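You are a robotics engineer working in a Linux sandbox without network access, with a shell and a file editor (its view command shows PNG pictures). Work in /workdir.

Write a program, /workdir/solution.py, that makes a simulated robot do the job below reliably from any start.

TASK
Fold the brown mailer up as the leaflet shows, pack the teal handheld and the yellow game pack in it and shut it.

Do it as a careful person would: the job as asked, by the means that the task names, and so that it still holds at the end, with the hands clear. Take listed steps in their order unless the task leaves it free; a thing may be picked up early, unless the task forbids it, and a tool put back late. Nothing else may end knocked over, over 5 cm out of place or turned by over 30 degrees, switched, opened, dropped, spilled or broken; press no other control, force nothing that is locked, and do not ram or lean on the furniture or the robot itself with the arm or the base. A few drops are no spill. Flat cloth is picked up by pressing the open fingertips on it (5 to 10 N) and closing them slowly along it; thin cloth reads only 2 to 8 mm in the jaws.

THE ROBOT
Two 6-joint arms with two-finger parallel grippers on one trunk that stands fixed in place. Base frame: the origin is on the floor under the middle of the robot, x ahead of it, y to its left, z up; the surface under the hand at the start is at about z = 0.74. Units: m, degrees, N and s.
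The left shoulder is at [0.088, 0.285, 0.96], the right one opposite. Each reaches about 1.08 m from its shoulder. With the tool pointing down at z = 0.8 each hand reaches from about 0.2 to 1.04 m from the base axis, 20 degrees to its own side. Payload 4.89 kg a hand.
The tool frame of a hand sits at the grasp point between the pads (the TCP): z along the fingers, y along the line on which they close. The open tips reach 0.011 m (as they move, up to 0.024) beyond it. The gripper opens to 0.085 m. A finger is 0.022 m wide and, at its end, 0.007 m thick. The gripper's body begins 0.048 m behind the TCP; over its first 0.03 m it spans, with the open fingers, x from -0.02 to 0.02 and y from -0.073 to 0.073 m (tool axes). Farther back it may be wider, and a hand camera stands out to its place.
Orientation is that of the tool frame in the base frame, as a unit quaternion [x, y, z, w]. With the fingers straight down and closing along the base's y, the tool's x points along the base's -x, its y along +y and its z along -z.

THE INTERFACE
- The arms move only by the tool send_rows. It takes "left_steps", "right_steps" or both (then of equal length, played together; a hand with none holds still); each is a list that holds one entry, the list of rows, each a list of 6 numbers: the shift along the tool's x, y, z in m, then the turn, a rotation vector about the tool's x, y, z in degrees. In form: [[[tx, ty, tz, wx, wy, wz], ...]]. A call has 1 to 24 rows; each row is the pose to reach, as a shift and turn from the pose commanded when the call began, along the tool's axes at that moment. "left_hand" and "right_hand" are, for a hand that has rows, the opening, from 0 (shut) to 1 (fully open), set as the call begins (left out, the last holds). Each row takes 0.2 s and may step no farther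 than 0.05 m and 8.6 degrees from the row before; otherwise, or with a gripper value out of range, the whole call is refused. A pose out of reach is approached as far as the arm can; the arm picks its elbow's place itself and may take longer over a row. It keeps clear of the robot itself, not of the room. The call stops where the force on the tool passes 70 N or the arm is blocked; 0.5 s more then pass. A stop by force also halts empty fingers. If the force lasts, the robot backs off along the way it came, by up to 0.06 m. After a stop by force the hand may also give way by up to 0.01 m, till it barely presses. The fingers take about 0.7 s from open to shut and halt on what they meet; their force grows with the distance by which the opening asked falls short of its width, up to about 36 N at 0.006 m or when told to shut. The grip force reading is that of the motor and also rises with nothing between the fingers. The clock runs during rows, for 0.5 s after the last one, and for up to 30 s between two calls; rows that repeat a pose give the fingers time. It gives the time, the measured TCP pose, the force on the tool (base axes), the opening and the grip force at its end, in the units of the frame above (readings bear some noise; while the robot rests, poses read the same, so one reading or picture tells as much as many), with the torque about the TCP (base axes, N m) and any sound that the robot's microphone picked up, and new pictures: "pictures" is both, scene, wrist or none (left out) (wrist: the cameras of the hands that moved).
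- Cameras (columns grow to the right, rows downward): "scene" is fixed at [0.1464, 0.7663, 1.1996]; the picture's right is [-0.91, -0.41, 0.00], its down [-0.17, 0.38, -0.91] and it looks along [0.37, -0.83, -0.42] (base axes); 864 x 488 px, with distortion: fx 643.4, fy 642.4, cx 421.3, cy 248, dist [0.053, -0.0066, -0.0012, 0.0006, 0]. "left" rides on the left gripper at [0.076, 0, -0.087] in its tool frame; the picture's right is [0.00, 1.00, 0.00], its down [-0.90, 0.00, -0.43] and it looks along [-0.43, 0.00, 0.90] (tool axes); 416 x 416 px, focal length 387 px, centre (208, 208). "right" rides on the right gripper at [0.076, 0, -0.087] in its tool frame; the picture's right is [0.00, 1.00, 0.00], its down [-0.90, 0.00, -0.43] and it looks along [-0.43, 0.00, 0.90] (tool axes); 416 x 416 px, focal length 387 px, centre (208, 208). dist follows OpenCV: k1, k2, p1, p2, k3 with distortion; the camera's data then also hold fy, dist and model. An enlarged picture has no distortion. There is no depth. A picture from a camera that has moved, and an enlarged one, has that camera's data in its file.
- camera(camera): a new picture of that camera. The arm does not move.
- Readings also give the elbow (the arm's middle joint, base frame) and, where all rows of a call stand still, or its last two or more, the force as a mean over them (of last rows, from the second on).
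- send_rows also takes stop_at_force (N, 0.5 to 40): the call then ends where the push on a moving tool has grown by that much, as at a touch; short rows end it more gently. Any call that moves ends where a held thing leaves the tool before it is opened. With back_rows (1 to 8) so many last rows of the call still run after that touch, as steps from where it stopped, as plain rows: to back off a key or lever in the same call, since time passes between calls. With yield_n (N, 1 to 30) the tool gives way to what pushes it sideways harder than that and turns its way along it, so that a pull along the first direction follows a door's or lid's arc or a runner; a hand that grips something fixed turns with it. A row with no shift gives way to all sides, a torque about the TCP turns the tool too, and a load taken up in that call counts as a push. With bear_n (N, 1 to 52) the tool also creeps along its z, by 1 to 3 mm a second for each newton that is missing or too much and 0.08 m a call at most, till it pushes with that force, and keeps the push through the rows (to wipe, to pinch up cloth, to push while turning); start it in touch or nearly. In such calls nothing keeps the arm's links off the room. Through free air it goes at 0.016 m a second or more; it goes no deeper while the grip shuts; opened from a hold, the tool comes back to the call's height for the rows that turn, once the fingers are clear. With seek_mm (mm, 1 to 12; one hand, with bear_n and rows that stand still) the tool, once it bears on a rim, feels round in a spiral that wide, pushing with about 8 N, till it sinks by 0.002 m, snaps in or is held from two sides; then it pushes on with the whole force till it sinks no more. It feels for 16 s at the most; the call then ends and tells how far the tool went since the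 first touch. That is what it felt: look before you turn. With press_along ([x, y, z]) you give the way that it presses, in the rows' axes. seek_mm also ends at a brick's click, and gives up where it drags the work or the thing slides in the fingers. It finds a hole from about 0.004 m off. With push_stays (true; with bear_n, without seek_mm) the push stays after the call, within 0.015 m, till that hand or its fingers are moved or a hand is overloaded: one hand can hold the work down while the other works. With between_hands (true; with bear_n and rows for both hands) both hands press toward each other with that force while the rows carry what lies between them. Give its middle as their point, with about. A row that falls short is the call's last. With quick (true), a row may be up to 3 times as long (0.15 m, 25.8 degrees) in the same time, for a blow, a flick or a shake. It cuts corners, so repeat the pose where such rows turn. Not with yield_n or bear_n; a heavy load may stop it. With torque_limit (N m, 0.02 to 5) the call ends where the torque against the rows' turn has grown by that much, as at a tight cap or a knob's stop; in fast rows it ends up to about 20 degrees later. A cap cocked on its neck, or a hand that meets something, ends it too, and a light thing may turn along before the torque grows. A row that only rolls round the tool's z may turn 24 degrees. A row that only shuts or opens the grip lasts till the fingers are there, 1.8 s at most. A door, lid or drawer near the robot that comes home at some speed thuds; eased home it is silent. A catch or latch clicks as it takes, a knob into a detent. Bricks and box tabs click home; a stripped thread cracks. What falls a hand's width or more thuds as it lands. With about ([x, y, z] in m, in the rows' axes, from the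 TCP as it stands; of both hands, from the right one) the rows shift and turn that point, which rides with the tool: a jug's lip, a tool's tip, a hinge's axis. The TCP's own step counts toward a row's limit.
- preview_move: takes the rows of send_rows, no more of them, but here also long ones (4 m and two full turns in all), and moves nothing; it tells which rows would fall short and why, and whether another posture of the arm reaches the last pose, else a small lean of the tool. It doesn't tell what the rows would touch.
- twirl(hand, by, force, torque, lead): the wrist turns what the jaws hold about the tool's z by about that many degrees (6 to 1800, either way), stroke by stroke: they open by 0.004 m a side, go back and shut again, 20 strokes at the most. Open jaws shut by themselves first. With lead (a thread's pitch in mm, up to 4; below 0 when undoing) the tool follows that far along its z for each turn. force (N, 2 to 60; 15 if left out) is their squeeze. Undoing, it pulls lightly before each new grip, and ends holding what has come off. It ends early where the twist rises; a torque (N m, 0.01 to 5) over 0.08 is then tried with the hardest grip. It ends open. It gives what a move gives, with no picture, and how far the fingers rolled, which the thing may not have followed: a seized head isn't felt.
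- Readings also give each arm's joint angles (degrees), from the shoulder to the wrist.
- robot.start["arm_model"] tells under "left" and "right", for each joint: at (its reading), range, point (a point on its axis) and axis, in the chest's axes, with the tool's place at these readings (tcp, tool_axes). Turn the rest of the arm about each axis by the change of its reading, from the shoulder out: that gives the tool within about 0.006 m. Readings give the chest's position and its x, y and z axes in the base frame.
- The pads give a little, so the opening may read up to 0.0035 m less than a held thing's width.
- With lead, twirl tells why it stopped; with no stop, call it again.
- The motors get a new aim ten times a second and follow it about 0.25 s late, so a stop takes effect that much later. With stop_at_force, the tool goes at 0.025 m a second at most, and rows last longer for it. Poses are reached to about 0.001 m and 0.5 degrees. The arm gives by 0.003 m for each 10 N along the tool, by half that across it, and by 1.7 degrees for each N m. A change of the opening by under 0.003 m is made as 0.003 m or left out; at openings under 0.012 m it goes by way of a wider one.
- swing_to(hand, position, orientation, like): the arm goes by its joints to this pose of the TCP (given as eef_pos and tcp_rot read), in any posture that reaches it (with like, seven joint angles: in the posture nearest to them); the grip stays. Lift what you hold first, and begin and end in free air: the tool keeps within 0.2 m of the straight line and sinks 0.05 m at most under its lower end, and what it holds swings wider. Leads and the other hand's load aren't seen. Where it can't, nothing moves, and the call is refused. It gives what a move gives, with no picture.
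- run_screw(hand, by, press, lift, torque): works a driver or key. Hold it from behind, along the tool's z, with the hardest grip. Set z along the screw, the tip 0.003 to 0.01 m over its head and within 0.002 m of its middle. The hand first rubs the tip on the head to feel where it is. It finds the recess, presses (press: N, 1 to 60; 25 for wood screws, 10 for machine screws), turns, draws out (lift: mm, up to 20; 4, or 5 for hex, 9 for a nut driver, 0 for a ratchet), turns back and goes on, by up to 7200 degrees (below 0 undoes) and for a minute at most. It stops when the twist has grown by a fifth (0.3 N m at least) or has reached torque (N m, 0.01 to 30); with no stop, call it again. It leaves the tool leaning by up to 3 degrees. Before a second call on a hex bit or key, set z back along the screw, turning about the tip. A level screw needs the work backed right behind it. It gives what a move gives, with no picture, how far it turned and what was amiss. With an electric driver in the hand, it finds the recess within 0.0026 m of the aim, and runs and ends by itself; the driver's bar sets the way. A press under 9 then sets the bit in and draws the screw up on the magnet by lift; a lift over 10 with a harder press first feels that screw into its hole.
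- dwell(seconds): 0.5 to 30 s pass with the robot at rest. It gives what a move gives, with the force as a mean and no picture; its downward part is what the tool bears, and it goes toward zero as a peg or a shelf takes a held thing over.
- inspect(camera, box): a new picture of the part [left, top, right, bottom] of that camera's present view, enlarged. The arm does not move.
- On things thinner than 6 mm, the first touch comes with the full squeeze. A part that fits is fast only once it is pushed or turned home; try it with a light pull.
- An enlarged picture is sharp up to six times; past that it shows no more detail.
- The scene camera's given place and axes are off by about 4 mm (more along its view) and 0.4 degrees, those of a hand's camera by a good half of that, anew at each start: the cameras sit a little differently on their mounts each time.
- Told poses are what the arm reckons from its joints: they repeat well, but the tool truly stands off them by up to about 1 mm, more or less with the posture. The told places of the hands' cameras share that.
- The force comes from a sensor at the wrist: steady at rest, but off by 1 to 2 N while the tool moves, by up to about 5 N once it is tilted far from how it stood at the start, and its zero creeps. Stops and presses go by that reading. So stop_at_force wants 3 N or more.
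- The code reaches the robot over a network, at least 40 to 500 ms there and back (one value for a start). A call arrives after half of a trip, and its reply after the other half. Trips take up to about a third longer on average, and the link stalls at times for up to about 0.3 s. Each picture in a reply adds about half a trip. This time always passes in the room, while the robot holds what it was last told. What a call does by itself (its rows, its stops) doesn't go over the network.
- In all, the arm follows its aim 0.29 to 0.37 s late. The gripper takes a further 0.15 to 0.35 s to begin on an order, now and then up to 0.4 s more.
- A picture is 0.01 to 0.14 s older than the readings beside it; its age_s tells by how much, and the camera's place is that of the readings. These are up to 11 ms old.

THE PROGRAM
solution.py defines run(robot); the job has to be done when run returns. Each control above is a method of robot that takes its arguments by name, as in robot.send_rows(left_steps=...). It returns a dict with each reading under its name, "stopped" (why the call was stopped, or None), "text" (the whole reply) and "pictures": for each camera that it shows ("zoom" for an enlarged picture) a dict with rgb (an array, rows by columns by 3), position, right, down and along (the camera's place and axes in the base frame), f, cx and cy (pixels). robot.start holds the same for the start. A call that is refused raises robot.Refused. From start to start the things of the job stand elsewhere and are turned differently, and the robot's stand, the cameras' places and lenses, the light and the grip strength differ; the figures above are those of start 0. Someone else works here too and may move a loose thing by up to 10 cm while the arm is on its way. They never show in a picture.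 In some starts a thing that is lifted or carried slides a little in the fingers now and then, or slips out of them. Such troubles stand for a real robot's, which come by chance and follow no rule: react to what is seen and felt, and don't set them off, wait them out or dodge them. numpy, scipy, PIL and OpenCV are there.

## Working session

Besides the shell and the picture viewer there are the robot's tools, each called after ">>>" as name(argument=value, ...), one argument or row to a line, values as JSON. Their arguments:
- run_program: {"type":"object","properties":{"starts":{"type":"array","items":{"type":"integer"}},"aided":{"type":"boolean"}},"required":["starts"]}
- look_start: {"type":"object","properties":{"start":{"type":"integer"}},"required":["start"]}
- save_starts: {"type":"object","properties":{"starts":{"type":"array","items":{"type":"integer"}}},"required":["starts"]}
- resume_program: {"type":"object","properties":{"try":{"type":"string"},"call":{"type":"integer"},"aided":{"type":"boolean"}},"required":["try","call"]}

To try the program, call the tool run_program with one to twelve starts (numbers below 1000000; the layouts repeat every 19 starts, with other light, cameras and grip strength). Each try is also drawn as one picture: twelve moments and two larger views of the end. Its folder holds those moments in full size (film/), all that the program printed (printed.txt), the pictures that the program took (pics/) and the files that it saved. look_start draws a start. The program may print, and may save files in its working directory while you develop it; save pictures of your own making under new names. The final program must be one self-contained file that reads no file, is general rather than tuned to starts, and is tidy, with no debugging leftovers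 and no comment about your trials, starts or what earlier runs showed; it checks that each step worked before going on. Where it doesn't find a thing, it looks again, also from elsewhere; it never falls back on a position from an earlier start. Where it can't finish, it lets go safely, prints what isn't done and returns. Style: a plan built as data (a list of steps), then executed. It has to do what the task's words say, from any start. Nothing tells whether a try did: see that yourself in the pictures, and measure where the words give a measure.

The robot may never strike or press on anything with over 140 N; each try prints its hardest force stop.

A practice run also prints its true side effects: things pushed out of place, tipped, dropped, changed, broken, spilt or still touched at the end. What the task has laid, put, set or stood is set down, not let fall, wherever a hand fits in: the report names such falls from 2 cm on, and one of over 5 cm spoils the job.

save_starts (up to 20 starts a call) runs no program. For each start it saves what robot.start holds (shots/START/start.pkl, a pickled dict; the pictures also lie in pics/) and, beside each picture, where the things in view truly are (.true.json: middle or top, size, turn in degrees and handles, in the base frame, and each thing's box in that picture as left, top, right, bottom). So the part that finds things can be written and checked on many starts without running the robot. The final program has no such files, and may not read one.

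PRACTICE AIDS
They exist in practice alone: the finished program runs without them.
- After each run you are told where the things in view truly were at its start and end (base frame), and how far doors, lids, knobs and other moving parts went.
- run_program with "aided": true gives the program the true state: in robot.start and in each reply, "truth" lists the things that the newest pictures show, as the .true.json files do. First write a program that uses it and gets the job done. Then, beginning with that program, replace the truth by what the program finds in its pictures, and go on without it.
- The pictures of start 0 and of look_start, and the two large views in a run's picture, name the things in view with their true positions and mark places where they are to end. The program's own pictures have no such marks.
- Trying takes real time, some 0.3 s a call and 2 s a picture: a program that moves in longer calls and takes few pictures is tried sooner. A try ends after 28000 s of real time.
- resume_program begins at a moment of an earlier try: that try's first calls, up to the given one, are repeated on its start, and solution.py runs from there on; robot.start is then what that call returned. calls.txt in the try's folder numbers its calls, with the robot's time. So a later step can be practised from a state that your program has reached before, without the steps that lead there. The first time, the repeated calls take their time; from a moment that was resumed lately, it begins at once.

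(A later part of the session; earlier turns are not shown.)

```bash
cd /workdir && cat src/50_folding.py
```

```text
# ---------------------------------------------------------------------------------------------- holding

@dataclass(frozen=True)
class Hold:
    """A way to hold the mailer down, with the fingertips on a point. Given an opening, they clamp a wall."""
    point: tuple
    lean: tuple
    camera: tuple = (0, -1, 0)
    force: float = 40
    way: tuple = (0, 0, -1)
    opening: float = 0

    def poses(self):
        """Well above the mailer, on the line of approach, and about to touch."""
        near = tip(self.point, tool(*self.lean, self.camera))
        hover = near @ frame(-62 * UP)
        return frame((25, 5, 80)) @ hover, hover, near


def take_hold(job, holder, hold):
    """Puts one hand on the mailer while the other watches, and ends with a look at where it now lies."""
    watcher = job.other(holder)
    if job.held == (holder, hold):
        return
    release(job, stay=job.held is not None and job.held[0] is holder)
    above, hover, near = hold.poses()
    job.stand(watcher, MAILER_VIEWS[0])
    for _ in range(4):
        job.attend(holder)
        holder.travel(above, opening=hold.opening)
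        if job.look(watcher) < 15:
            break
    job.attend(holder)
    free = holder.support()
    holder.move(hover, near, stride=25, rest=1)
    if holder.support() - free > 15:
        raise Trouble("the holding hand met something on its way down")
    if hold.opening:
        holder.move(opening=0, rest=3)
    holder.bear(hold.force, hold.way, push_stays=True)
    if holder.support() - free < hold.force / 2 or np.linalg.norm(holder.fingertips() - hold.point) > 14:
        raise Trouble("the holding hand did not come to bear on the mailer")
    job.held = holder, hold
    if job.look(watcher) > 10:
        raise Trouble("the mailer moved as the holding hand came down")


def release(job, stay=False):
    """Takes the holding hand off the mailer and, unless it is to stay, out of the way."""
    if job.held:
        (holder, hold), job.held = job.held, None
        above, hover, _ = hold.poses()
        holder.rise(12, opening=hold.opening, rest=2 if hold.opening else 0)
        holder.move(hover, above)
        if not stay:
            job.stand(holder, MAILER_VIEWS[0])


# ---------------------------------------------------------------------------------------------- folding

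class Crease:
    """A crease through a point. Its panel points out while it lies flat, and up when it is folded by 90 degrees."""

    def __init__(self, point, out, up=UP):
        self.point, self.out, self.up = np.asarray(point, float), out, up

    def along(self, angle):
        return self.out * cos(angle) + self.up * sin(angle)

    def at(self, angle, radius):
        return self.point + radius * self.along(angle)

    def push(self, angle, radius, rotation):
        """The pose in which the shut fingertips touch the panel from behind, at this angle."""
        behind = self.along(angle - 90)
        return tip(self.at(angle, radius) + behind * (HALF + girth(behind, rotation)), rotation)


def lift_edge(hand, crease, length, bite, top, rotations):
    """Lifts a flat panel by its edge: a finger beside it on the table bites in and rises along the edge's arc.

    The hand takes the first of the rotations in which it can get there.
    """
    def at(out, height):
        return tip(crease.point + crease.out * (out + girth(crease.out, rotation))
                   + UP * (height + girth(UP, rotation)), rotation)

    for rotation in rotations:
        if len(rotations) == 1 or hand.reaches(at(length + 6, 90), at(length + 16, -8)):
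            break
    hand.travel(at(length + 6, 90), opening=0)
    free = hand.support()
    hand.move(at(length + 6, 10), rest=1)
    if hand.support() - free > 8:
        raise Trouble("something lies where the finger has to go")
    hand.move(at(length + 4, 4), stride=3)
    hand.move(at(length + 4, -2), stride=0.7, rest=2)
    table = min((hand.support() - free) / STIFFNESS - 2, 1.5)
    # A fingertip chatters if it slides under pressure, so it goes up to the edge just above the table.
    hand.move(at(length + 4, table + 1), at(length + 4, table + 1), at(length - 1.5, table + 1), stride=1.5, rest=1)
    low = table - 6 / STIFFNESS
    hand.move(at(length - 1.5, low), stride=0.7, rest=1)
    hand.move(*[at(out, low) for out in np.linspace(length - 1.5, length - bite, 5)[1:]],
              *[at(length * cos(angle) - bite * (1 - angle / 95), length * sin(angle) + 0.5 + low)
                for angle in (1.5, 3, 6, 10, *range(15, top + 1, 5))], rest=6)
    hand.move(at(length + 5, length * sin(top) + 5), at(length, 130))


def lift_lid(job, hand):
    lift_edge(hand, Crease((0, WALL_V + WALL, 0), V), LID + FLAP, 5, 40,
              [tool(lean, 0, -U) for lean in (0, 15, -15, 30, -30)])


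def raise_back(job, hand):
    """A finger slides under the lifted flap and swings lid and back wall up together."""
    rotation, crease = tool(45, 0, -U), Crease((73, WALL_V, -20), V)
    hand.travel(tip((120, 245, 100), rotation), opening=0)
    hand.move(tip((105, 245, 12), rotation))
    hand.move(tip((73, 245, 11), rotation), stride=10)
    hand.move(*tips([crease.at(angle, 190) for angle in range(12, 91, 6)], rotation))
    job.rig.wait(3)
    hand.move(*tips([crease.at(angle, 190) for angle in range(80, 49, -10)], rotation),
              tip((105, 190, 122), tool(35, 0, -U)), tip((150, 190, 135), tool(15, 0, -U)),
              tip((AROUND, 150, 170), tool(camera=-U)))


def haul(job, hand):
    """Pinches the flap, bends the back wall further up by it and drags the mailer to where it is to be folded."""
    back, lid, flap = np.cumsum([job.mailer[name] for name in ("back", "lid", "flap")])
    crease = Crease((0, WALL_V, HALF), V)
    edge = crease.at(back, WALL) + LID * crease.along(lid) + FLAP * crease.along(flap)
    rotation = tool(camera=U * hand.side * np.sign(np.linalg.det(hand.site)))
    goal = job.place
    hand.travel(*tips([edge + (170, -3, 0), edge + (0, -3, 0)], rotation), opening=OPEN)
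    hand.move(*tips([edge + (0, -3, -37), crease.at(63, 172.5)], rotation), stride=20)
    hand.move(opening=0, rest=4)
    if not 0.5 < hand.gap() < 12:
        raise Trouble("the fingers missed the flap")
    hand.move(*tips([crease.at(angle, min(166 + angle / 10, 174.5)) for angle in range(65, 101, 5)], rotation))
    job.rig.wait(3)
    hand.move(*tips([crease.at(angle, 172.5) for angle in range(95, 59, -5)], rotation))
    release(job)
    hand.site, grip = np.eye(4), np.linalg.inv(on_table(job.mailer)) @ hand.aim
    count = 2 + int(max(shift(goal, job.mailer) / 12, abs(wrap(goal["yaw"] - job.mailer["yaw"])) / 4))
    hand.move(*[on_table(state) @ grip for state in haul_path(job.mailer, goal, count)])
    job.mailer.update({name: goal[name] for name in PLACE})
    job.attend(hand)
    hand.move(opening=70, rest=3)
    hand.move(frame(55 * UP) @ hand.pose(), frame((150, 0, 55)) @ hand.pose())
    if job.look(hand) > 40:
        raise Trouble("the mailer has not come along")
    job.place = job.mailer


def lift_front(job, hand):
    lift_edge(hand, Crease((22, -WALL_V, 0), -V), WALL, 8, 50, [tool()])


def fold_back(job, hand):
    """Pushes the back wall far past upright, so that it springs back to stand."""
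    rotation, crease = tool(15, 36, U), Crease((0, WALL_V, HALF), V)
    hand.travel(tip((230, 60, 150), tool(camera=U)), tip((200, 165, 70), rotation), opening=0)
    hand.move(*tips([(150, 180, 48), (0, 175, 40), (0, 115, 44)], rotation), stride=30)
    hand.move(*[crease.push(angle, 46, rotation) for angle in range(68, 167, 7)])
    job.rig.wait(6)
    hand.move(*[crease.push(angle, 46, rotation) for angle in range(145, 60, -15)],
              *tips([(0, 150, 45), (200, 160, 60)], rotation), tip((230, 60, 150), tool(camera=U)))


def fold_front(job, hand):
    """Likewise the front wall. The hand starts steep, to keep its camera above the robot's stand."""
    crease = Crease((22, -WALL_V, HALF), -V)

    def push(angle):
        return crease.push(angle, 46, tool(20, np.interp(angle, (40, 95), (-14, -25))))

    steep = tool(20, -14)
    hand.travel(tip((22, -138, 80), steep), opening=0)
    hand.move(*tips([(22, -135, 8), (22, -105, 9), (22, -93, 16)], steep), *map(push, range(63, 155, 7)))
    job.rig.wait(6)
    hand.move(*map(push, range(130, 60, -15)), tip((22, -110, 80), steep), tip((120, -90, 160), tool()))


def fold_ear(job, hand, end):
    """Swings in the ear of the back wall (end 1) or of the front wall (end -1)."""
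    rotation, beside = (tool(45, -14), (190, 105, 45)) if end > 0 else (tool(40, 20), (150, -100, 70))
    crease = Crease((EAR_U, end * 57.5, 22), U, -end * V)
    hand.travel(tip((190, end * 40, 110), rotation), opening=0)
    hand.move(*tips([beside, (128, end * 103, 24)], rotation),
              *[crease.push(angle, 34, rotation) for angle in range(-24, 157, 12)])
    job.rig.wait(4)
    hand.move(*[crease.push(angle, 34, rotation) for angle in range(144, 70, -18)],
              *tips([(143, end * 30, 60), (155, end * 32, 115)], rotation))


def press_ears(job, hand):
    """Folding the ears tips their walls outward, which lifts them into the side wall's way. This sets them upright."""
    hand.travel(tip((EAR_U, 13, 100), tool()), opening=0)
    hand.move(tip((EAR_U, 13, 62), tool()))
    hand.move(*tips([(EAR_U, 13, 55), (EAR_U, 7, 49), (EAR_U, 0, 43.5)], tool()), stride=4, rest=3)
    hand.rise(70)


def lift_side(job, hand):
    lift_edge(hand, Crease((RIDGE_U, 0, 0), U), TAB_U - RIDGE_U, 6, 60, [tool()])


def roll_side(job, hand):
    """Raises a side wall, rolls its inner wall over the ears between the jaws and presses its tabs home."""
    crease, face = Crease((SIDE_U, 0, 0), U), SIDE_U + HALF

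    def astride(v, z, lean, opening):
        return tip((face - opening / 2, v, z), tool(0, lean))

    hand.travel(tip((238, 0, 90), tool(35)), opening=0)
    hand.move(*tips([(238, 0, 40), (223.5, 0, 6), (205.5, 0, 6)], tool(35)))
    hand.move(*tips([crease.at(angle, np.interp(angle, (5, 40), (108, 96))) for angle in range(8, 49, 5)], tool(35)))
    # The upper finger bends the inner wall over, till the lower one has the outer wall upright.
    hand.move(*[tip(crease.at(angle, radius), tool(lean), 50, toward=-U, depth=FINGER) for angle, radius, lean in
                ((50, 98, 38), (56, 94, 42), (64, 88, 45), (72, 84, 45), (80, 80, 45), (88, 77, 45), (95, 76, 45))],
              opening=50)
    for z, lean, opening in ((33, 45, 50), (32, 37, 43), (30, 29, 36), (26, 21, 30), (21, 13, 25), (18, 5, 20)):
        hand.move(tip((face, 0, z), tool(lean), opening, toward=U), opening=opening, stride=5)
        if hand.gap() > opening + 12:
            raise Trouble("the inner wall is caught on an ear")
    hand.move(astride(5, 22, -10, 20), astride(30, 28, -46, 20), stride=10)     # now the palm lies over the ridge
    hand.move(astride(30, 17, -46, 10), opening=0, stride=3, rest=3)
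    for opening in (0, 12.5) * 3:
        hand.bear(52, rest=12, opening=opening)
        if opening and hand.clicks >= 2:
            break
    hand.rise(25)
    hand.rise(70, opening=30)
    if hand.clicks < 2:
        raise Trouble("the tabs have not clicked home")


def lid_angle(job):
    """The lid's angle from upright; it is shut at 90."""
    return job.mailer["lid"] + job.mailer["back"] - 90


def fold_wing(job, hand):
    lid = Crease(LID_HINGE, UP, -V)
    crease = Crease(lid.at(lid_angle(job), 36) + WING_U * U, U, lid.along(lid_angle(job) + 90))

    def push(angle):
        return crease.push(angle, 33, tool(45, np.interp(angle, (0, 150), (8, -10))))

    hand.travel(tip((200, 40, 130), push(0)[:3, :3]), opening=0)
    hand.move(frame((70, 32, 15)) @ push(0), frame((0, 28, 0)) @ push(0))
    hand.move(*map(push, [*np.linspace(0, 90, 9), *np.linspace(100, 172, 8)]))
    job.rig.wait(4)
    hand.move(*map(push, np.linspace(157, 75, 6)), tip((170, 20, 130), push(90)[:3, :3]))


def fold_flap(job, hand):
    """Pinches the flap and bends it forward while the lid gives way backward."""
    lid, start = Crease(LID_HINGE + 30 * U, UP, -V), lid_angle(job)

    def grip(lid_at, flap_at, aside=0, beyond=17):
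        along = lid.along(flap_at)
        return tip(lid.at(lid_at, LID) + beyond * along + aside * U, axes(-along - 0.3 * U, U))

    hand.travel(tip((200, 30, 190), tool(camera=U)), grip(start, 0, 150), opening=70)
    hand.move(grip(start, 0))
    hand.move(opening=0, rest=4)
    if not 0.5 < hand.gap() < 12:
        raise Trouble("the fingers missed the flap")
    hand.move(*[grip(*angles) for angles in np.linspace((start, 0), (-60, 58), 9)[1:]])
    job.rig.wait(4)
    hand.move(*[grip(*angles) for angles in np.linspace((-60, 58), (-34, 34), 5)[1:]])
    hand.move(opening=40, rest=3)
    hand.move(grip(-34, 34, 20, 80), grip(-34, 34, 120, 80))


def shut_lid(job, hand):
    """Swings the lid forward with one finger while the other curls the flap in behind the front wall."""
    lid = Crease(LID_HINGE + 10 * U, UP, -V)

    def outside(angle, radius):
        return lid.at(angle, radius) + HALF * lid.along(angle - 90)

    def rear_finger(point, lean, opening):
        return tip(point, tool(0, -lean, U), opening, toward=V)

    def behind(angle):
        short = np.interp(angle, (-30, 0), (15, 36))
        return rear_finger(outside(angle, LID - short) + lid.along(-105) * max(0, -short * sin(15 + angle)), -15, OPEN)

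    def curl(angle, flap, short, along_flap):
        """The pose and opening with one fingertip on the lid and one on the flap."""
        rear = outside(angle, LID - short)
        front = lid.at(angle, LID) + along_flap * lid.along(angle + flap) + HALF * lid.along(angle + flap - 90)
        span = rear - front
        return rear_finger(rear, bearing(span[1], span[2]), np.linalg.norm(span)), np.linalg.norm(span)

    start = min(lid_angle(job), 45)
    ready = frame(18 * lid.along(-105)) @ behind(start)
    above = ready @ frame(-75 * UP)
    hand.travel(frame(130 * U) @ above, above, opening=OPEN)
    hand.move(ready)
    hand.move(*map(behind, np.linspace(start, 47, 13)), stride=20)
    for stage in ((47, 60, 36, 47), (48, 65, 36, 44), (49, 72, 36, 42), (50, 82, 35, 41),
                  (51, 92, 35, 40), (52, 102, 34, 39), (53, 111, 33, 38), (54, 119, 32, 38)):
        pose, opening = curl(*stage)
        hand.move(pose, opening=opening)
    hand.move(curl(61, 119, 32, 38)[0], curl(67, 114, 32, 36)[0], stride=4)
    hand.move(*[rear_finger(outside(angle, 78), lean, opening) for angle, lean in
                ((68, 26), (69, 20), (70.5, 14), (72, 8), (73.5, 2), (75, -4))], stride=6)
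    release(job)
    hand.move(*[rear_finger(outside(angle, 78), -7, opening) for angle in (80, 85, 89, 92.5)], stride=5)
    job.rig.wait(4)
    hand.rise(60, stride=10)
```

```bash
cd /workdir && cat src/60_packing.py src/70_plan.py; cat dev/debug.py; cat dbg.sh
```

```text
# ---------------------------------------------------------------------------------------------- packing

GRIP_HEIGHT = 4.5       # of the fingertips over an item's underside
CARRY_HEIGHT = RIDGE_TOP + 16 + GRIP_HEIGHT
LANE = -20.0            # things come in over a side wall here, between the front wall and the lid's wings
HOVERS = [(0, 0, 125), (-55, 0, 125), (-25, 50, 150)]       # fingertips over an item; glare may hide it from one place


def seen_from(hand, state):
    """Where a thing lies in a hand's present frame."""
    return carry(np.linalg.inv(hand.site), on_table(state)[:3, 3])


def choose_grip(job, item):
    """The width to take an item by, and the turn from its length to the hand's x.

    The game pack is taken along its length, unless a finger would come down on the mailer that way.
    """
    def gap(grip):
        across = turn(UP, job.items[item]["yaw"] + grip[1])[:2, 1]
        return clearance(job.mailer, on_table(job.items[item])[:2, 3] + np.outer((1, -1), 45 * across), TRAY)

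    crosswise, lengthwise = (item.width, 0), (item.length, 90)
    return crosswise if item.length > OPEN or gap(lengthwise) < min(gap(crosswise), 15) else lengthwise


def hover_over(job, hand, item):
    """Brings the open hand over an item, following it until a last look finds it at rest.

    Gives the hand the frame of its grip, and tells the width between the fingers.
    """
    u, v, _ = seen_from(hand, job.items[item])
    if v > WALL_V:
        hand.travel(tip((max(u, AROUND), v, 135), tool()), opening=OPEN)
    misses = 0
    for _ in range(9):
        state, (width, quarter) = job.items[item], choose_grip(job, item)
        yaw = hand.side * (wrap(hand.side * (state["yaw"] + quarter) - 30, 180) + 30)
        hand.site = on_table({**state, "yaw": yaw})
        hand.travel(tip(HOVERS[misses % len(HOVERS)], tool(camera=-U)), opening=OPEN)
        view = hand.view()
        seen = search_item(view, item)
        if not seen:
            misses, rough = misses + 1, glimpse(view, item, state)
            seen = rough if rough and (misses > len(HOVERS) or shift(rough, state) > 30) else None
        if seen:
            job.items[item], twist = seen, wrap(seen["yaw"] - state["yaw"], 180)
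            if shift(seen, state) < 12 and abs(twist) < 12:
                hand.site = on_table({**seen, "yaw": yaw + twist})
                return width
    del job.items[item]
    raise Trouble(f"the {item.name} is not where it was")


def pick_up(job, hand, item, lift):
    """Takes an item from above and lifts it so far. Tells the width by which it is held."""
    width = hover_over(job, hand, item)
    rotation = tool(camera=-U)
    hand.move(tip((0, 0, 95), rotation, width), opening=width + 16)
    del job.items[item]
    hand.move(tip((0, 0, GRIP_HEIGHT), rotation, width), stop_at_force=6)
    hand.move(opening=0, rest=4)
    if hand.gap() < item.height - 4:
        raise Trouble(f"the fingers missed the {item.name}")
    hand.loaded = True
    hand.rise(lift, stride=20)
    check_grip(hand, item)
    return hand.gap()


def check_grip(hand, item):
    if hand.gap() < item.height - 4:
        raise Trouble(f"the {item.name} slipped out of the fingers")


def set_down(hand, floor):
    """Lowers what the hand holds until it touches, or to just below a floor at this height, and lets go."""
    hand.rise(floor + GRIP_HEIGHT - 2 - hand.fingertips()[2], stop_at_force=5)
    hand.loaded = False
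    hand.move(opening=hand.gap() + 7, rest=3)
    hand.rise(CARRY_HEIGHT - hand.fingertips()[2], stride=20)


def nearer_hand(job, item):
    return job.hands[LEFT if job.place_of(item)["y"] > job.mailer["y"] else RIGHT]


def make_room(job, _):
    """Chooses where to fold the mailer, and sets aside the items that would be in the way."""
    for item in ITEMS:
        job.place_of(item)
    job.place = choose_place(job)
    keep_room(job)


def keep_room(job):
    """Sets aside each item that lies in the way, going by the newest look at the mailer. True if there was one."""
    for item in ITEMS:
        seen = job.last_view and search_item(job.last_view, item)
        if seen and (item not in job.items or shift(seen, job.items[item]) > 20):
            job.items[item] = seen
        job.place_of(item)
    items = in_the_way(job, job.place)
    for item in items:
        release(job)
        job.last_view = None
        hand, spot = nearer_hand(job, item), choose_spot(job, item)
        job.attend(hand)
        pick_up(job, hand, item, HANDHELD.height + 6)
        carried = hand.pose()
        hand.site[:2, 3] = spot["x"], spot["y"]
        hand.move(carried)
        check_grip(hand, item)
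        set_down(hand, 0)
        job.items[item] = spot
        hover_over(job, hand, item)
        job.stand(hand, MAILER_VIEWS[0])
    return bool(items)


def carry_in(job, hand, item):
    """Lays the handheld in the middle of the floor, and the game pack before it or, failing room, on it."""
    width = pick_up(job, hand, item, CARRY_HEIGHT - GRIP_HEIGHT)
    job.attend(hand)
    if item is HANDHELD:
        spot, rotation = (0, 1), tool(camera=U)
    else:
        fits = job.footprint(HANDHELD)[:, 1].min() > -1 and width > (item.length + item.width) / 2
        spot, rotation = (15, -24) if fits else seen_from(hand, job.items[HANDHELD])[:2], tool()
    u, v, z = hand.fingertips()
    way = [(max(u, AROUND), v)] if v > WALL_V else []
    hand.travel(*tips([(*point, z) for point in way + [(AROUND, LANE), (spot[0], LANE), spot]], rotation, width))
    check_grip(hand, item)
    set_down(hand, CARD)
    hand.move(tip((spot[0], -65, 150), rotation))


def draw_inward(job, hand, item):
    """With the fingertips on its back, draws an item away from the wall on or against which it has come to lie."""
    job.attend(hand)
    start = seen_from(hand, job.items.pop(item))[:2]
    goal = np.array((0, 1) if item is HANDHELD else (np.clip(start[0], -25, 25), max(start[1], -17)))
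    rotation = tool(-start[0] / 6, -start[1] / 4)
    hand.travel(tip((start[0], -40, 150), rotation), tip((*start, 105), rotation), opening=0)
    if hand.move(tip((*start, CARD + 8), rotation), stop_at_force=3):
        hand.move(frame((*goal - start, 0)) @ hand.pose(), stride=3, bear_n=5)
    hand.move(frame(60 * UP) @ hand.pose(), tip((goal[0], -65, 150), rotation))


def settle(job, hand, item):
    """Sees to it that an item lies in the mailer and clear of its walls."""
    for _ in range(4):
        if not job.look_inside(hand, item):
            raise Trouble(f"the {item.name} does not lie in the mailer")
        if job.lies_clear(item):
            return
        draw_inward(job, hand, item)
    raise Trouble(f"the {item.name} lies in the lid's way")


def pack(job, hand, item):
    if not job.lies_inside(item):
        carry_in(job, hand, item)
    settle(job, hand, item)


def push_back(job, hand):
    """Slides the handheld to the back wall, which makes room for the game pack and for the flap."""
    handheld = job.place_of(HANDHELD)
    job.attend(hand)
    u, rotation = seen_from(hand, handheld)[0], tool(0, 8)
    hand.travel(tip((u, -42.5, 90), rotation), opening=0)
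    del job.items[HANDHELD]
    hand.move(tip((u, -42.5, 32), rotation))
    if not hand.move(tip((u, -42.5, 11), rotation), stop_at_force=6):
        hand.move(tip((u, -6, 11), rotation), stop_at_force=6)
    hand.move(*tips([(u, -30, 30), (u, -50, 150)], rotation))
    settle(job, hand, HANDHELD)


# ---------------------------------------------------------------------------------------------- the plan

TRIES = 4


@dataclass(frozen=True)
class Step:
    """side picks the hand that works, hold tells what the other does meanwhile.

    outcome has the angles at which the creases should come to rest, least those that show that the step worked.
    """
    what: str
    action: Callable
    side: Callable
    hold: Optional[Hold] = None
    outcome: dict = field(default_factory=dict)
    least: dict = field(default_factory=dict)
    needs_room: bool = False


def fixed(side):
    return lambda job: side


def by_lid(job):
    """The hand on the side to which the flat lid points."""
    return LEFT if wrap(job.mailer["yaw"] + 90) > 0 else RIGHT


def by_item(item):
    return lambda job: nearer_hand(job, item).side


def tray_steps():
    """From the flat blank to a tray with four walls, in the leaflet's order."""
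    on_floor, right = Hold((0, -28, 9), (35, 0)), fixed(RIGHT)
    by_ears, by_side = (Hold((u, 0, 9), (18, -3), camera=(1, -0.47, 0)) for u in (5, 28))
    steps = [
        Step("lift the lid's edge", lift_lid, by_lid, on_floor, {"lid": 14}, {"lid": 7}),
        Step("raise the back wall", raise_back, by_lid, on_floor, {"back": 36, "lid": 14}, {"back": 25}),
        Step("bring the mailer square before the robot", haul, by_lid, on_floor, {"back": 46}, {"back": 35}),
        Step("lift the front wall", lift_front, right, Hold((-22, 42, 9), (40, 0)), {"front": 21}, {"front": 14}),
        Step("fold the back wall up", fold_back, right, Hold((0, -42, 9), (35, -15)),
             {"back": 85, "lid": -24, "left back ear": -24, "right back ear": -24}, {"back": 70}),
        Step("fold the front wall up", fold_front, right, Hold((-15, 18, 9), (32, -8)),
             {"front": 87, "left front ear": -20, "right front ear": -20}, {"front": 62}),
    ]
    for side in (RIGHT, LEFT):
        name, hand = SIDE_NAME[side], fixed(side)
        for ear, end in ((f"{name} back ear", 1), (f"{name} front ear", -1)):
            steps += [Step(f"fold the {ear} in", partial(fold_ear, end=end), hand, by_ears, {ear: 87}, {ear: 60})]
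        if side == RIGHT:       # once this side is locked, it holds both walls
            steps += [Step("set the walls upright", press_ears, hand, by_ears, {"back": 84}, {"back": 78})]
        wall = {f"{name} {part}": 90 for part in ("outer", "ridge", "inner")}
        steps += [Step(f"lift the {name} side's edge", lift_side, hand, by_side,
                       {f"{name} inner": 25}, {f"{name} inner": 14}),
                  Step(f"roll the {name} side wall in and lock it", roll_side, hand, by_side,
                       {**wall, "front": 89, "back": 89}, {f"{name} outer": 68})]
    return [replace(step, needs_room=True) for step in steps]


def make_plan():
    clamp, right = Hold((92.45, -15, 10), (0, -15), force=45, opening=34), fixed(RIGHT)
    on_ridge = Hold((91.4, 5, RIDGE_TOP + 8), (45, 0), force=32, way=(-sin(10), 0, -cos(10)))
    return [
        Step("find the blank and the things to pack", survey, right),
        Step("make room for the folding", make_room, right),
        *tray_steps(),
        Step("fold the lid's left wing in", fold_wing, fixed(LEFT), clamp, {"left wing": 95}, {"left wing": 80}),
        Step("fold the lid's right wing in", fold_wing, right, clamp, {"right wing": 95}, {"right wing": 80}),
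        Step("fold the lid's flap", fold_flap, right, clamp, {"flap": 67, "lid": -31}, {"flap": 50}),
        Step("pack the handheld", partial(pack, item=HANDHELD), by_item(HANDHELD), on_ridge),
        Step("slide the handheld to the back wall", push_back, right, on_ridge),
        Step("pack the game pack", partial(pack, item=GAME_PACK), by_item(GAME_PACK), on_ridge),
        Step("shut the lid", shut_lid, right, on_ridge, {"lid": 90, "flap": 90}, {"lid": 83}),
    ]


def attempt(job, step, again):
    hand = job.hands[step.side(job)]
    if again and step.outcome:
        halfway = {crease: (job.mailer[crease] + angle) / 2 for crease, angle in step.outcome.items()}
        job.look(hand, [{}, halfway, step.outcome], step.least)
    if step.hold:
        take_hold(job, job.other(hand), step.hold)
    if step.needs_room and keep_room(job):
        take_hold(job, job.other(hand), step.hold)
    job.attend(hand)
    step.action(job, hand)
    if step.outcome:
        job.look(hand, [step.outcome, {}], step.least)
    for crease, least in step.least.items():
        if job.mailer[crease] < least:
            raise Trouble(f"the crease '{crease}' rests at only {job.mailer[crease]:.0f} degrees")


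def back_off(job):
    """Sets down what is carried, lets go of the mailer and takes both hands clear."""
    holder = job.held and job.held[0]
    for hand in sorted(job.hands.values(), key=lambda hand: hand is holder):
        try:
            if hand is holder:
                release(job)
                continue
            job.attend(hand)
            if hand.loaded and hand.gap() > 10:
                set_down(hand, 0)
            hand.loaded = False
            if hand.fingertips()[2] < 200:
                hand.rise(6)
                hand.move(opening=min(hand.gap() + 20, OPEN), rest=2)
                hand.retreat(hand.pose() @ frame(-70 * UP), stride=20)
            job.stand(hand, MAILER_VIEWS[0])
        except Trouble as trouble:
            print(f"The {hand.name} hand could not get clear: {trouble}")


def run(robot):
    job, plan = Job(robot), make_plan()
    for number, step in enumerate(plan):
        for count in range(TRIES):
            try:
                attempt(job, step, again=count > 0)
                break
            except Trouble as trouble:
                print(f"Trying to {step.what}: {trouble}")
                back_off(job)
        else:
            print("Not done:", "; ".join(step.what for step in plan[number:]))
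            return
    back_off(job)
    print("The mailer is folded, packed and shut.")


# ================= DEBUG =================
import pickle, time, os
np.set_printoptions(precision=1, suppress=True, linewidth=200)
TRUTH, SEEN, SHOTS, LOG, CALLS = {}, {}, [], [], [0]
def note_truth(reply):
    t = reply.get("truth")
    if t:
        if isinstance(t, dict): t = t.get("things", t)
        SEEN.clear()
        for x in t: TRUTH[x["name"]] = SEEN[x["name"]] = x
def log(*a): LOG.append(" ".join(map(str, a)))
_call = Rig.call
def call(self, control, **k):
    r = _call(self, control, **k); note_truth(r); CALLS[0] += 1
    notes = [l[:170] for l in r["text"].split("\n") if l.startswith("heard") or "out of reach" in l] + ([r["stopped"][:150]] if r["stopped"] else [])
    if control == "preview_move": log("  #%d preview" % CALLS[0], r["text"][:150])
    elif control != "camera":
        h = "left" if "left_steps" in k else "right"; H = self.hands[LEFT if h == "left" else RIGHT]
        log("  #%d" % CALLS[0], "%.0fs" % r["t"], h[0], len(k.get(h + "_steps", [[]])[0]), "tip", np.round(H.fingertips()) if abs(H.fingertips()[2]) > 300 else H.fingertips(), "F", H.site[:3, :3].T @ H.reading("ft_force"), "g%.1f" % H.gap(), "other %.0f" % self.hands[-H.side].support(), *notes)
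    if PEEK and control in ("send_rows", "dwell"):
        note_truth(_call(self, "camera", camera="scene")); CALLS[0] += 1; m = TRUTH["brown mailer"]
        LOG[-1] += " | " + " ".join("%s=%.0f" % ("".join(w[0] for w in n.split()), SEEN["brown mailer " + LONG[n]]["now"]) for n in PEEK if "brown mailer " + LONG[n] in SEEN) + " %s %s" % (m["centre"], m["yaw"])
    return r
PEEK = []
Rig.call = call
_init = View.__init__
def init(self, picture, mount, occluders):
    _init(self, picture, mount, occluders); self.number = len(SHOTS)
    SHOTS.append(dict(picture=picture, call=CALLS[0], mount=mount.copy(), occluders=occluders, truth={k: {a: b for a, b in v.items() if a in ("centre", "yaw", "now", "tilt")} for k, v in TRUTH.items()}))
View.__init__ = init
LONG = {"front": "front wall", "back": "back wall", "lid": "lid", "flap": "tuck flap"}
for _n in ("left", "right"):
    LONG.update({f"{_n} {a}": f"{_n} {b}" for a, b in (("front ear", "front ear"), ("back ear", "back ear"), ("wing", "lid wing"), ("outer", "outer wall"), ("ridge", "wall top"), ("inner", "inner wall"))})
def err(st, name, per=360):
    t = TRUTH.get(name)
    return "?" if not t or not st else "(%.1f %.1f %.1f)" % (st["x"] - t["centre"][0] * 1e3, st["y"] - t["centre"][1] * 1e3, wrap(st["yaw"] - t["yaw"], per))
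def folds(job, names):
    return " ".join("%s=%.0f/%s" % ("".join(w[0] for w in n.split()) if " " in n else n, job.mailer[n], "%.0f" % TRUTH["brown mailer " + LONG[n]]["now"] if "brown mailer " + LONG[n] in TRUTH else "?") for n in names)
_look = Job.look
def look(self, hand, outcomes=({},), doubted=()):
    before = dict(self.mailer); n = len(SHOTS); r = _look(self, hand, outcomes, doubted); outcome = {k: v for o in outcomes for k, v in o.items()}
    SHOTS[-1].update(before=before, outcomes=outcomes, doubted=list(doubted), state=dict(self.mailer), free=self.loose_creases())
    log("  look %d" % (len(SHOTS) - 1), hand.name[0], "x%d" % (len(SHOTS) - n), "moved %.1f" % r, "err", err(self.mailer, "brown mailer"), folds(self, dict.fromkeys(self.loose_creases() + ['front'] + list(outcome or {})))); return r
Job.look = look
_attempt = attempt
def attempt(job, step, again):
    log("==", step.what); c = CALLS[0]; ok = "FAILED"
    try: _attempt(job, step, again); ok = ""
    finally:
        extra = " ".join("%s%s" % (i.name[0], err(job.items.get(i), i.colour + " " + i.name, 180)) for i in ITEMS) if not step.outcome else ""
        print("#%d %.0fs" % (CALLS[0], job.rig.readings["t"]), step.what[:28], ok, "@%.0f,%.0f,%.0f" % tuple(job.mailer[k] for k in PLACE), err(job.mailer, "brown mailer"), folds(job, [k for k in step.outcome if k in step.least or "ear" not in k]), extra) if LOCAL or ok or VERBOSE else None
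        log("==>", ok, "@%.0f,%.0f,%.0f" % tuple(job.mailer[k] for k in PLACE), extra)
        if LOCAL: job.rig.robot.report()
        STATES[step.what] = dict(call=CALLS[0], mailer=dict(job.mailer), items={i.name: dict(s) for i, s in job.items.items()}, obstacles=job.obstacles, table=job.table, place=job.place, mounts={s: h.mount.copy() for s, h in job.hands.items()}, held=job.held and (job.held[0].side, vars(job.held[1])), sites={s: h.site for s, h in job.hands.items()}, aims={s: h.aim for s, h in job.hands.items()}, clicks={s: h.clicks for s, h in job.hands.items()})
        if LOCAL and not ok and os.environ.get("SAVE"): job.rig.robot.saved = STATES[step.what]; job.rig.robot.save("s%d" % [s.what for s in _plan()].index(step.what))
STATES = {}; VERBOSE = True; FIRST, LAST, RESUME = 0, 99, None
_plan = make_plan
make_plan = lambda: _plan()[FIRST:LAST]
_job = Job.__init__
def job_init(self, robot):
    _job(self, robot)
    if RESUME:
        self.mailer, self.obstacles = RESUME["mailer"], np.array(RESUME["obstacles"]).reshape(-1, 2); self.items = {i: RESUME["items"][i.name] for i in ITEMS if i.name in RESUME["items"]}; self.table, self.place = RESUME.get("table"), RESUME.get("place")
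        for s, h in self.hands.items(): h.mount[:] = RESUME["mounts"][s]; h.site = np.array(RESUME["sites"][s]); h.aim = np.array(RESUME["aims"][s]); h.clicks = RESUME.get("clicks", {}).get(s, 0)
        self.held = RESUME["held"] and (self.hands[RESUME["held"][0]], Hold(**RESUME["held"][1]))
Job.__init__ = job_init
_run = run
def run(robot):
    global LOCAL, RESUME, FIRST
    LOCAL = "pairs" in vars(robot); note_truth(robot.start)
    if LOCAL and "saved" in vars(robot): RESUME = robot.saved; FIRST = int(os.environ["FROM"]) + 1
    try: _run(robot)
    finally:
        for s in SHOTS:
            s["picture"] = dict(s["picture"]); s["picture"]["rgb"] = cv2.imencode(".png", np.ascontiguousarray(s["picture"]["rgb"]))[1].tobytes()
        d = os.environ.get("OUT", ".")
        pickle.dump(SHOTS, open(d + "/shots.pkl", "wb")); pickle.dump(STATES, open(d + "/states.pkl", "wb")); open(d + "/log.txt", "w").write("\n".join(LOG) + "\n")
#!/bin/bash
# dbg.sh ["extra python"] [run dir, step number to resume after]: debug build as solution.py
cd /workdir; (cat src/*.py dev/debug.py; echo "$1") > solution.py
if [ -n "$2" ]; then python3 - "$2" "$3" <<'P' >> solution.py
import sys,pickle,numpy as np
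ns={}; exec(''.join(open(f).read() for f in sorted(__import__('glob').glob('/workdir/src/*.py'))),ns)
k=int(sys.argv[2]); S=pickle.load(open(f'/workdir/runs/{sys.argv[1]}/states.pkl','rb'))[ns['make_plan']()[k].what]
def plain(x): return {a:plain(b) for a,b in x.items()} if isinstance(x,dict) else tuple(plain(b) for b in x) if isinstance(x,(tuple,list,np.ndarray)) else x.item() if isinstance(x,np.generic) else x
print('RESUME =',plain(S)); print('FIRST =',k+1,'; CALLS[0] =',S['call']); print('resume at call',S['call'],file=sys.stderr)
P
fi; python3 -m py_compile solution.py
```

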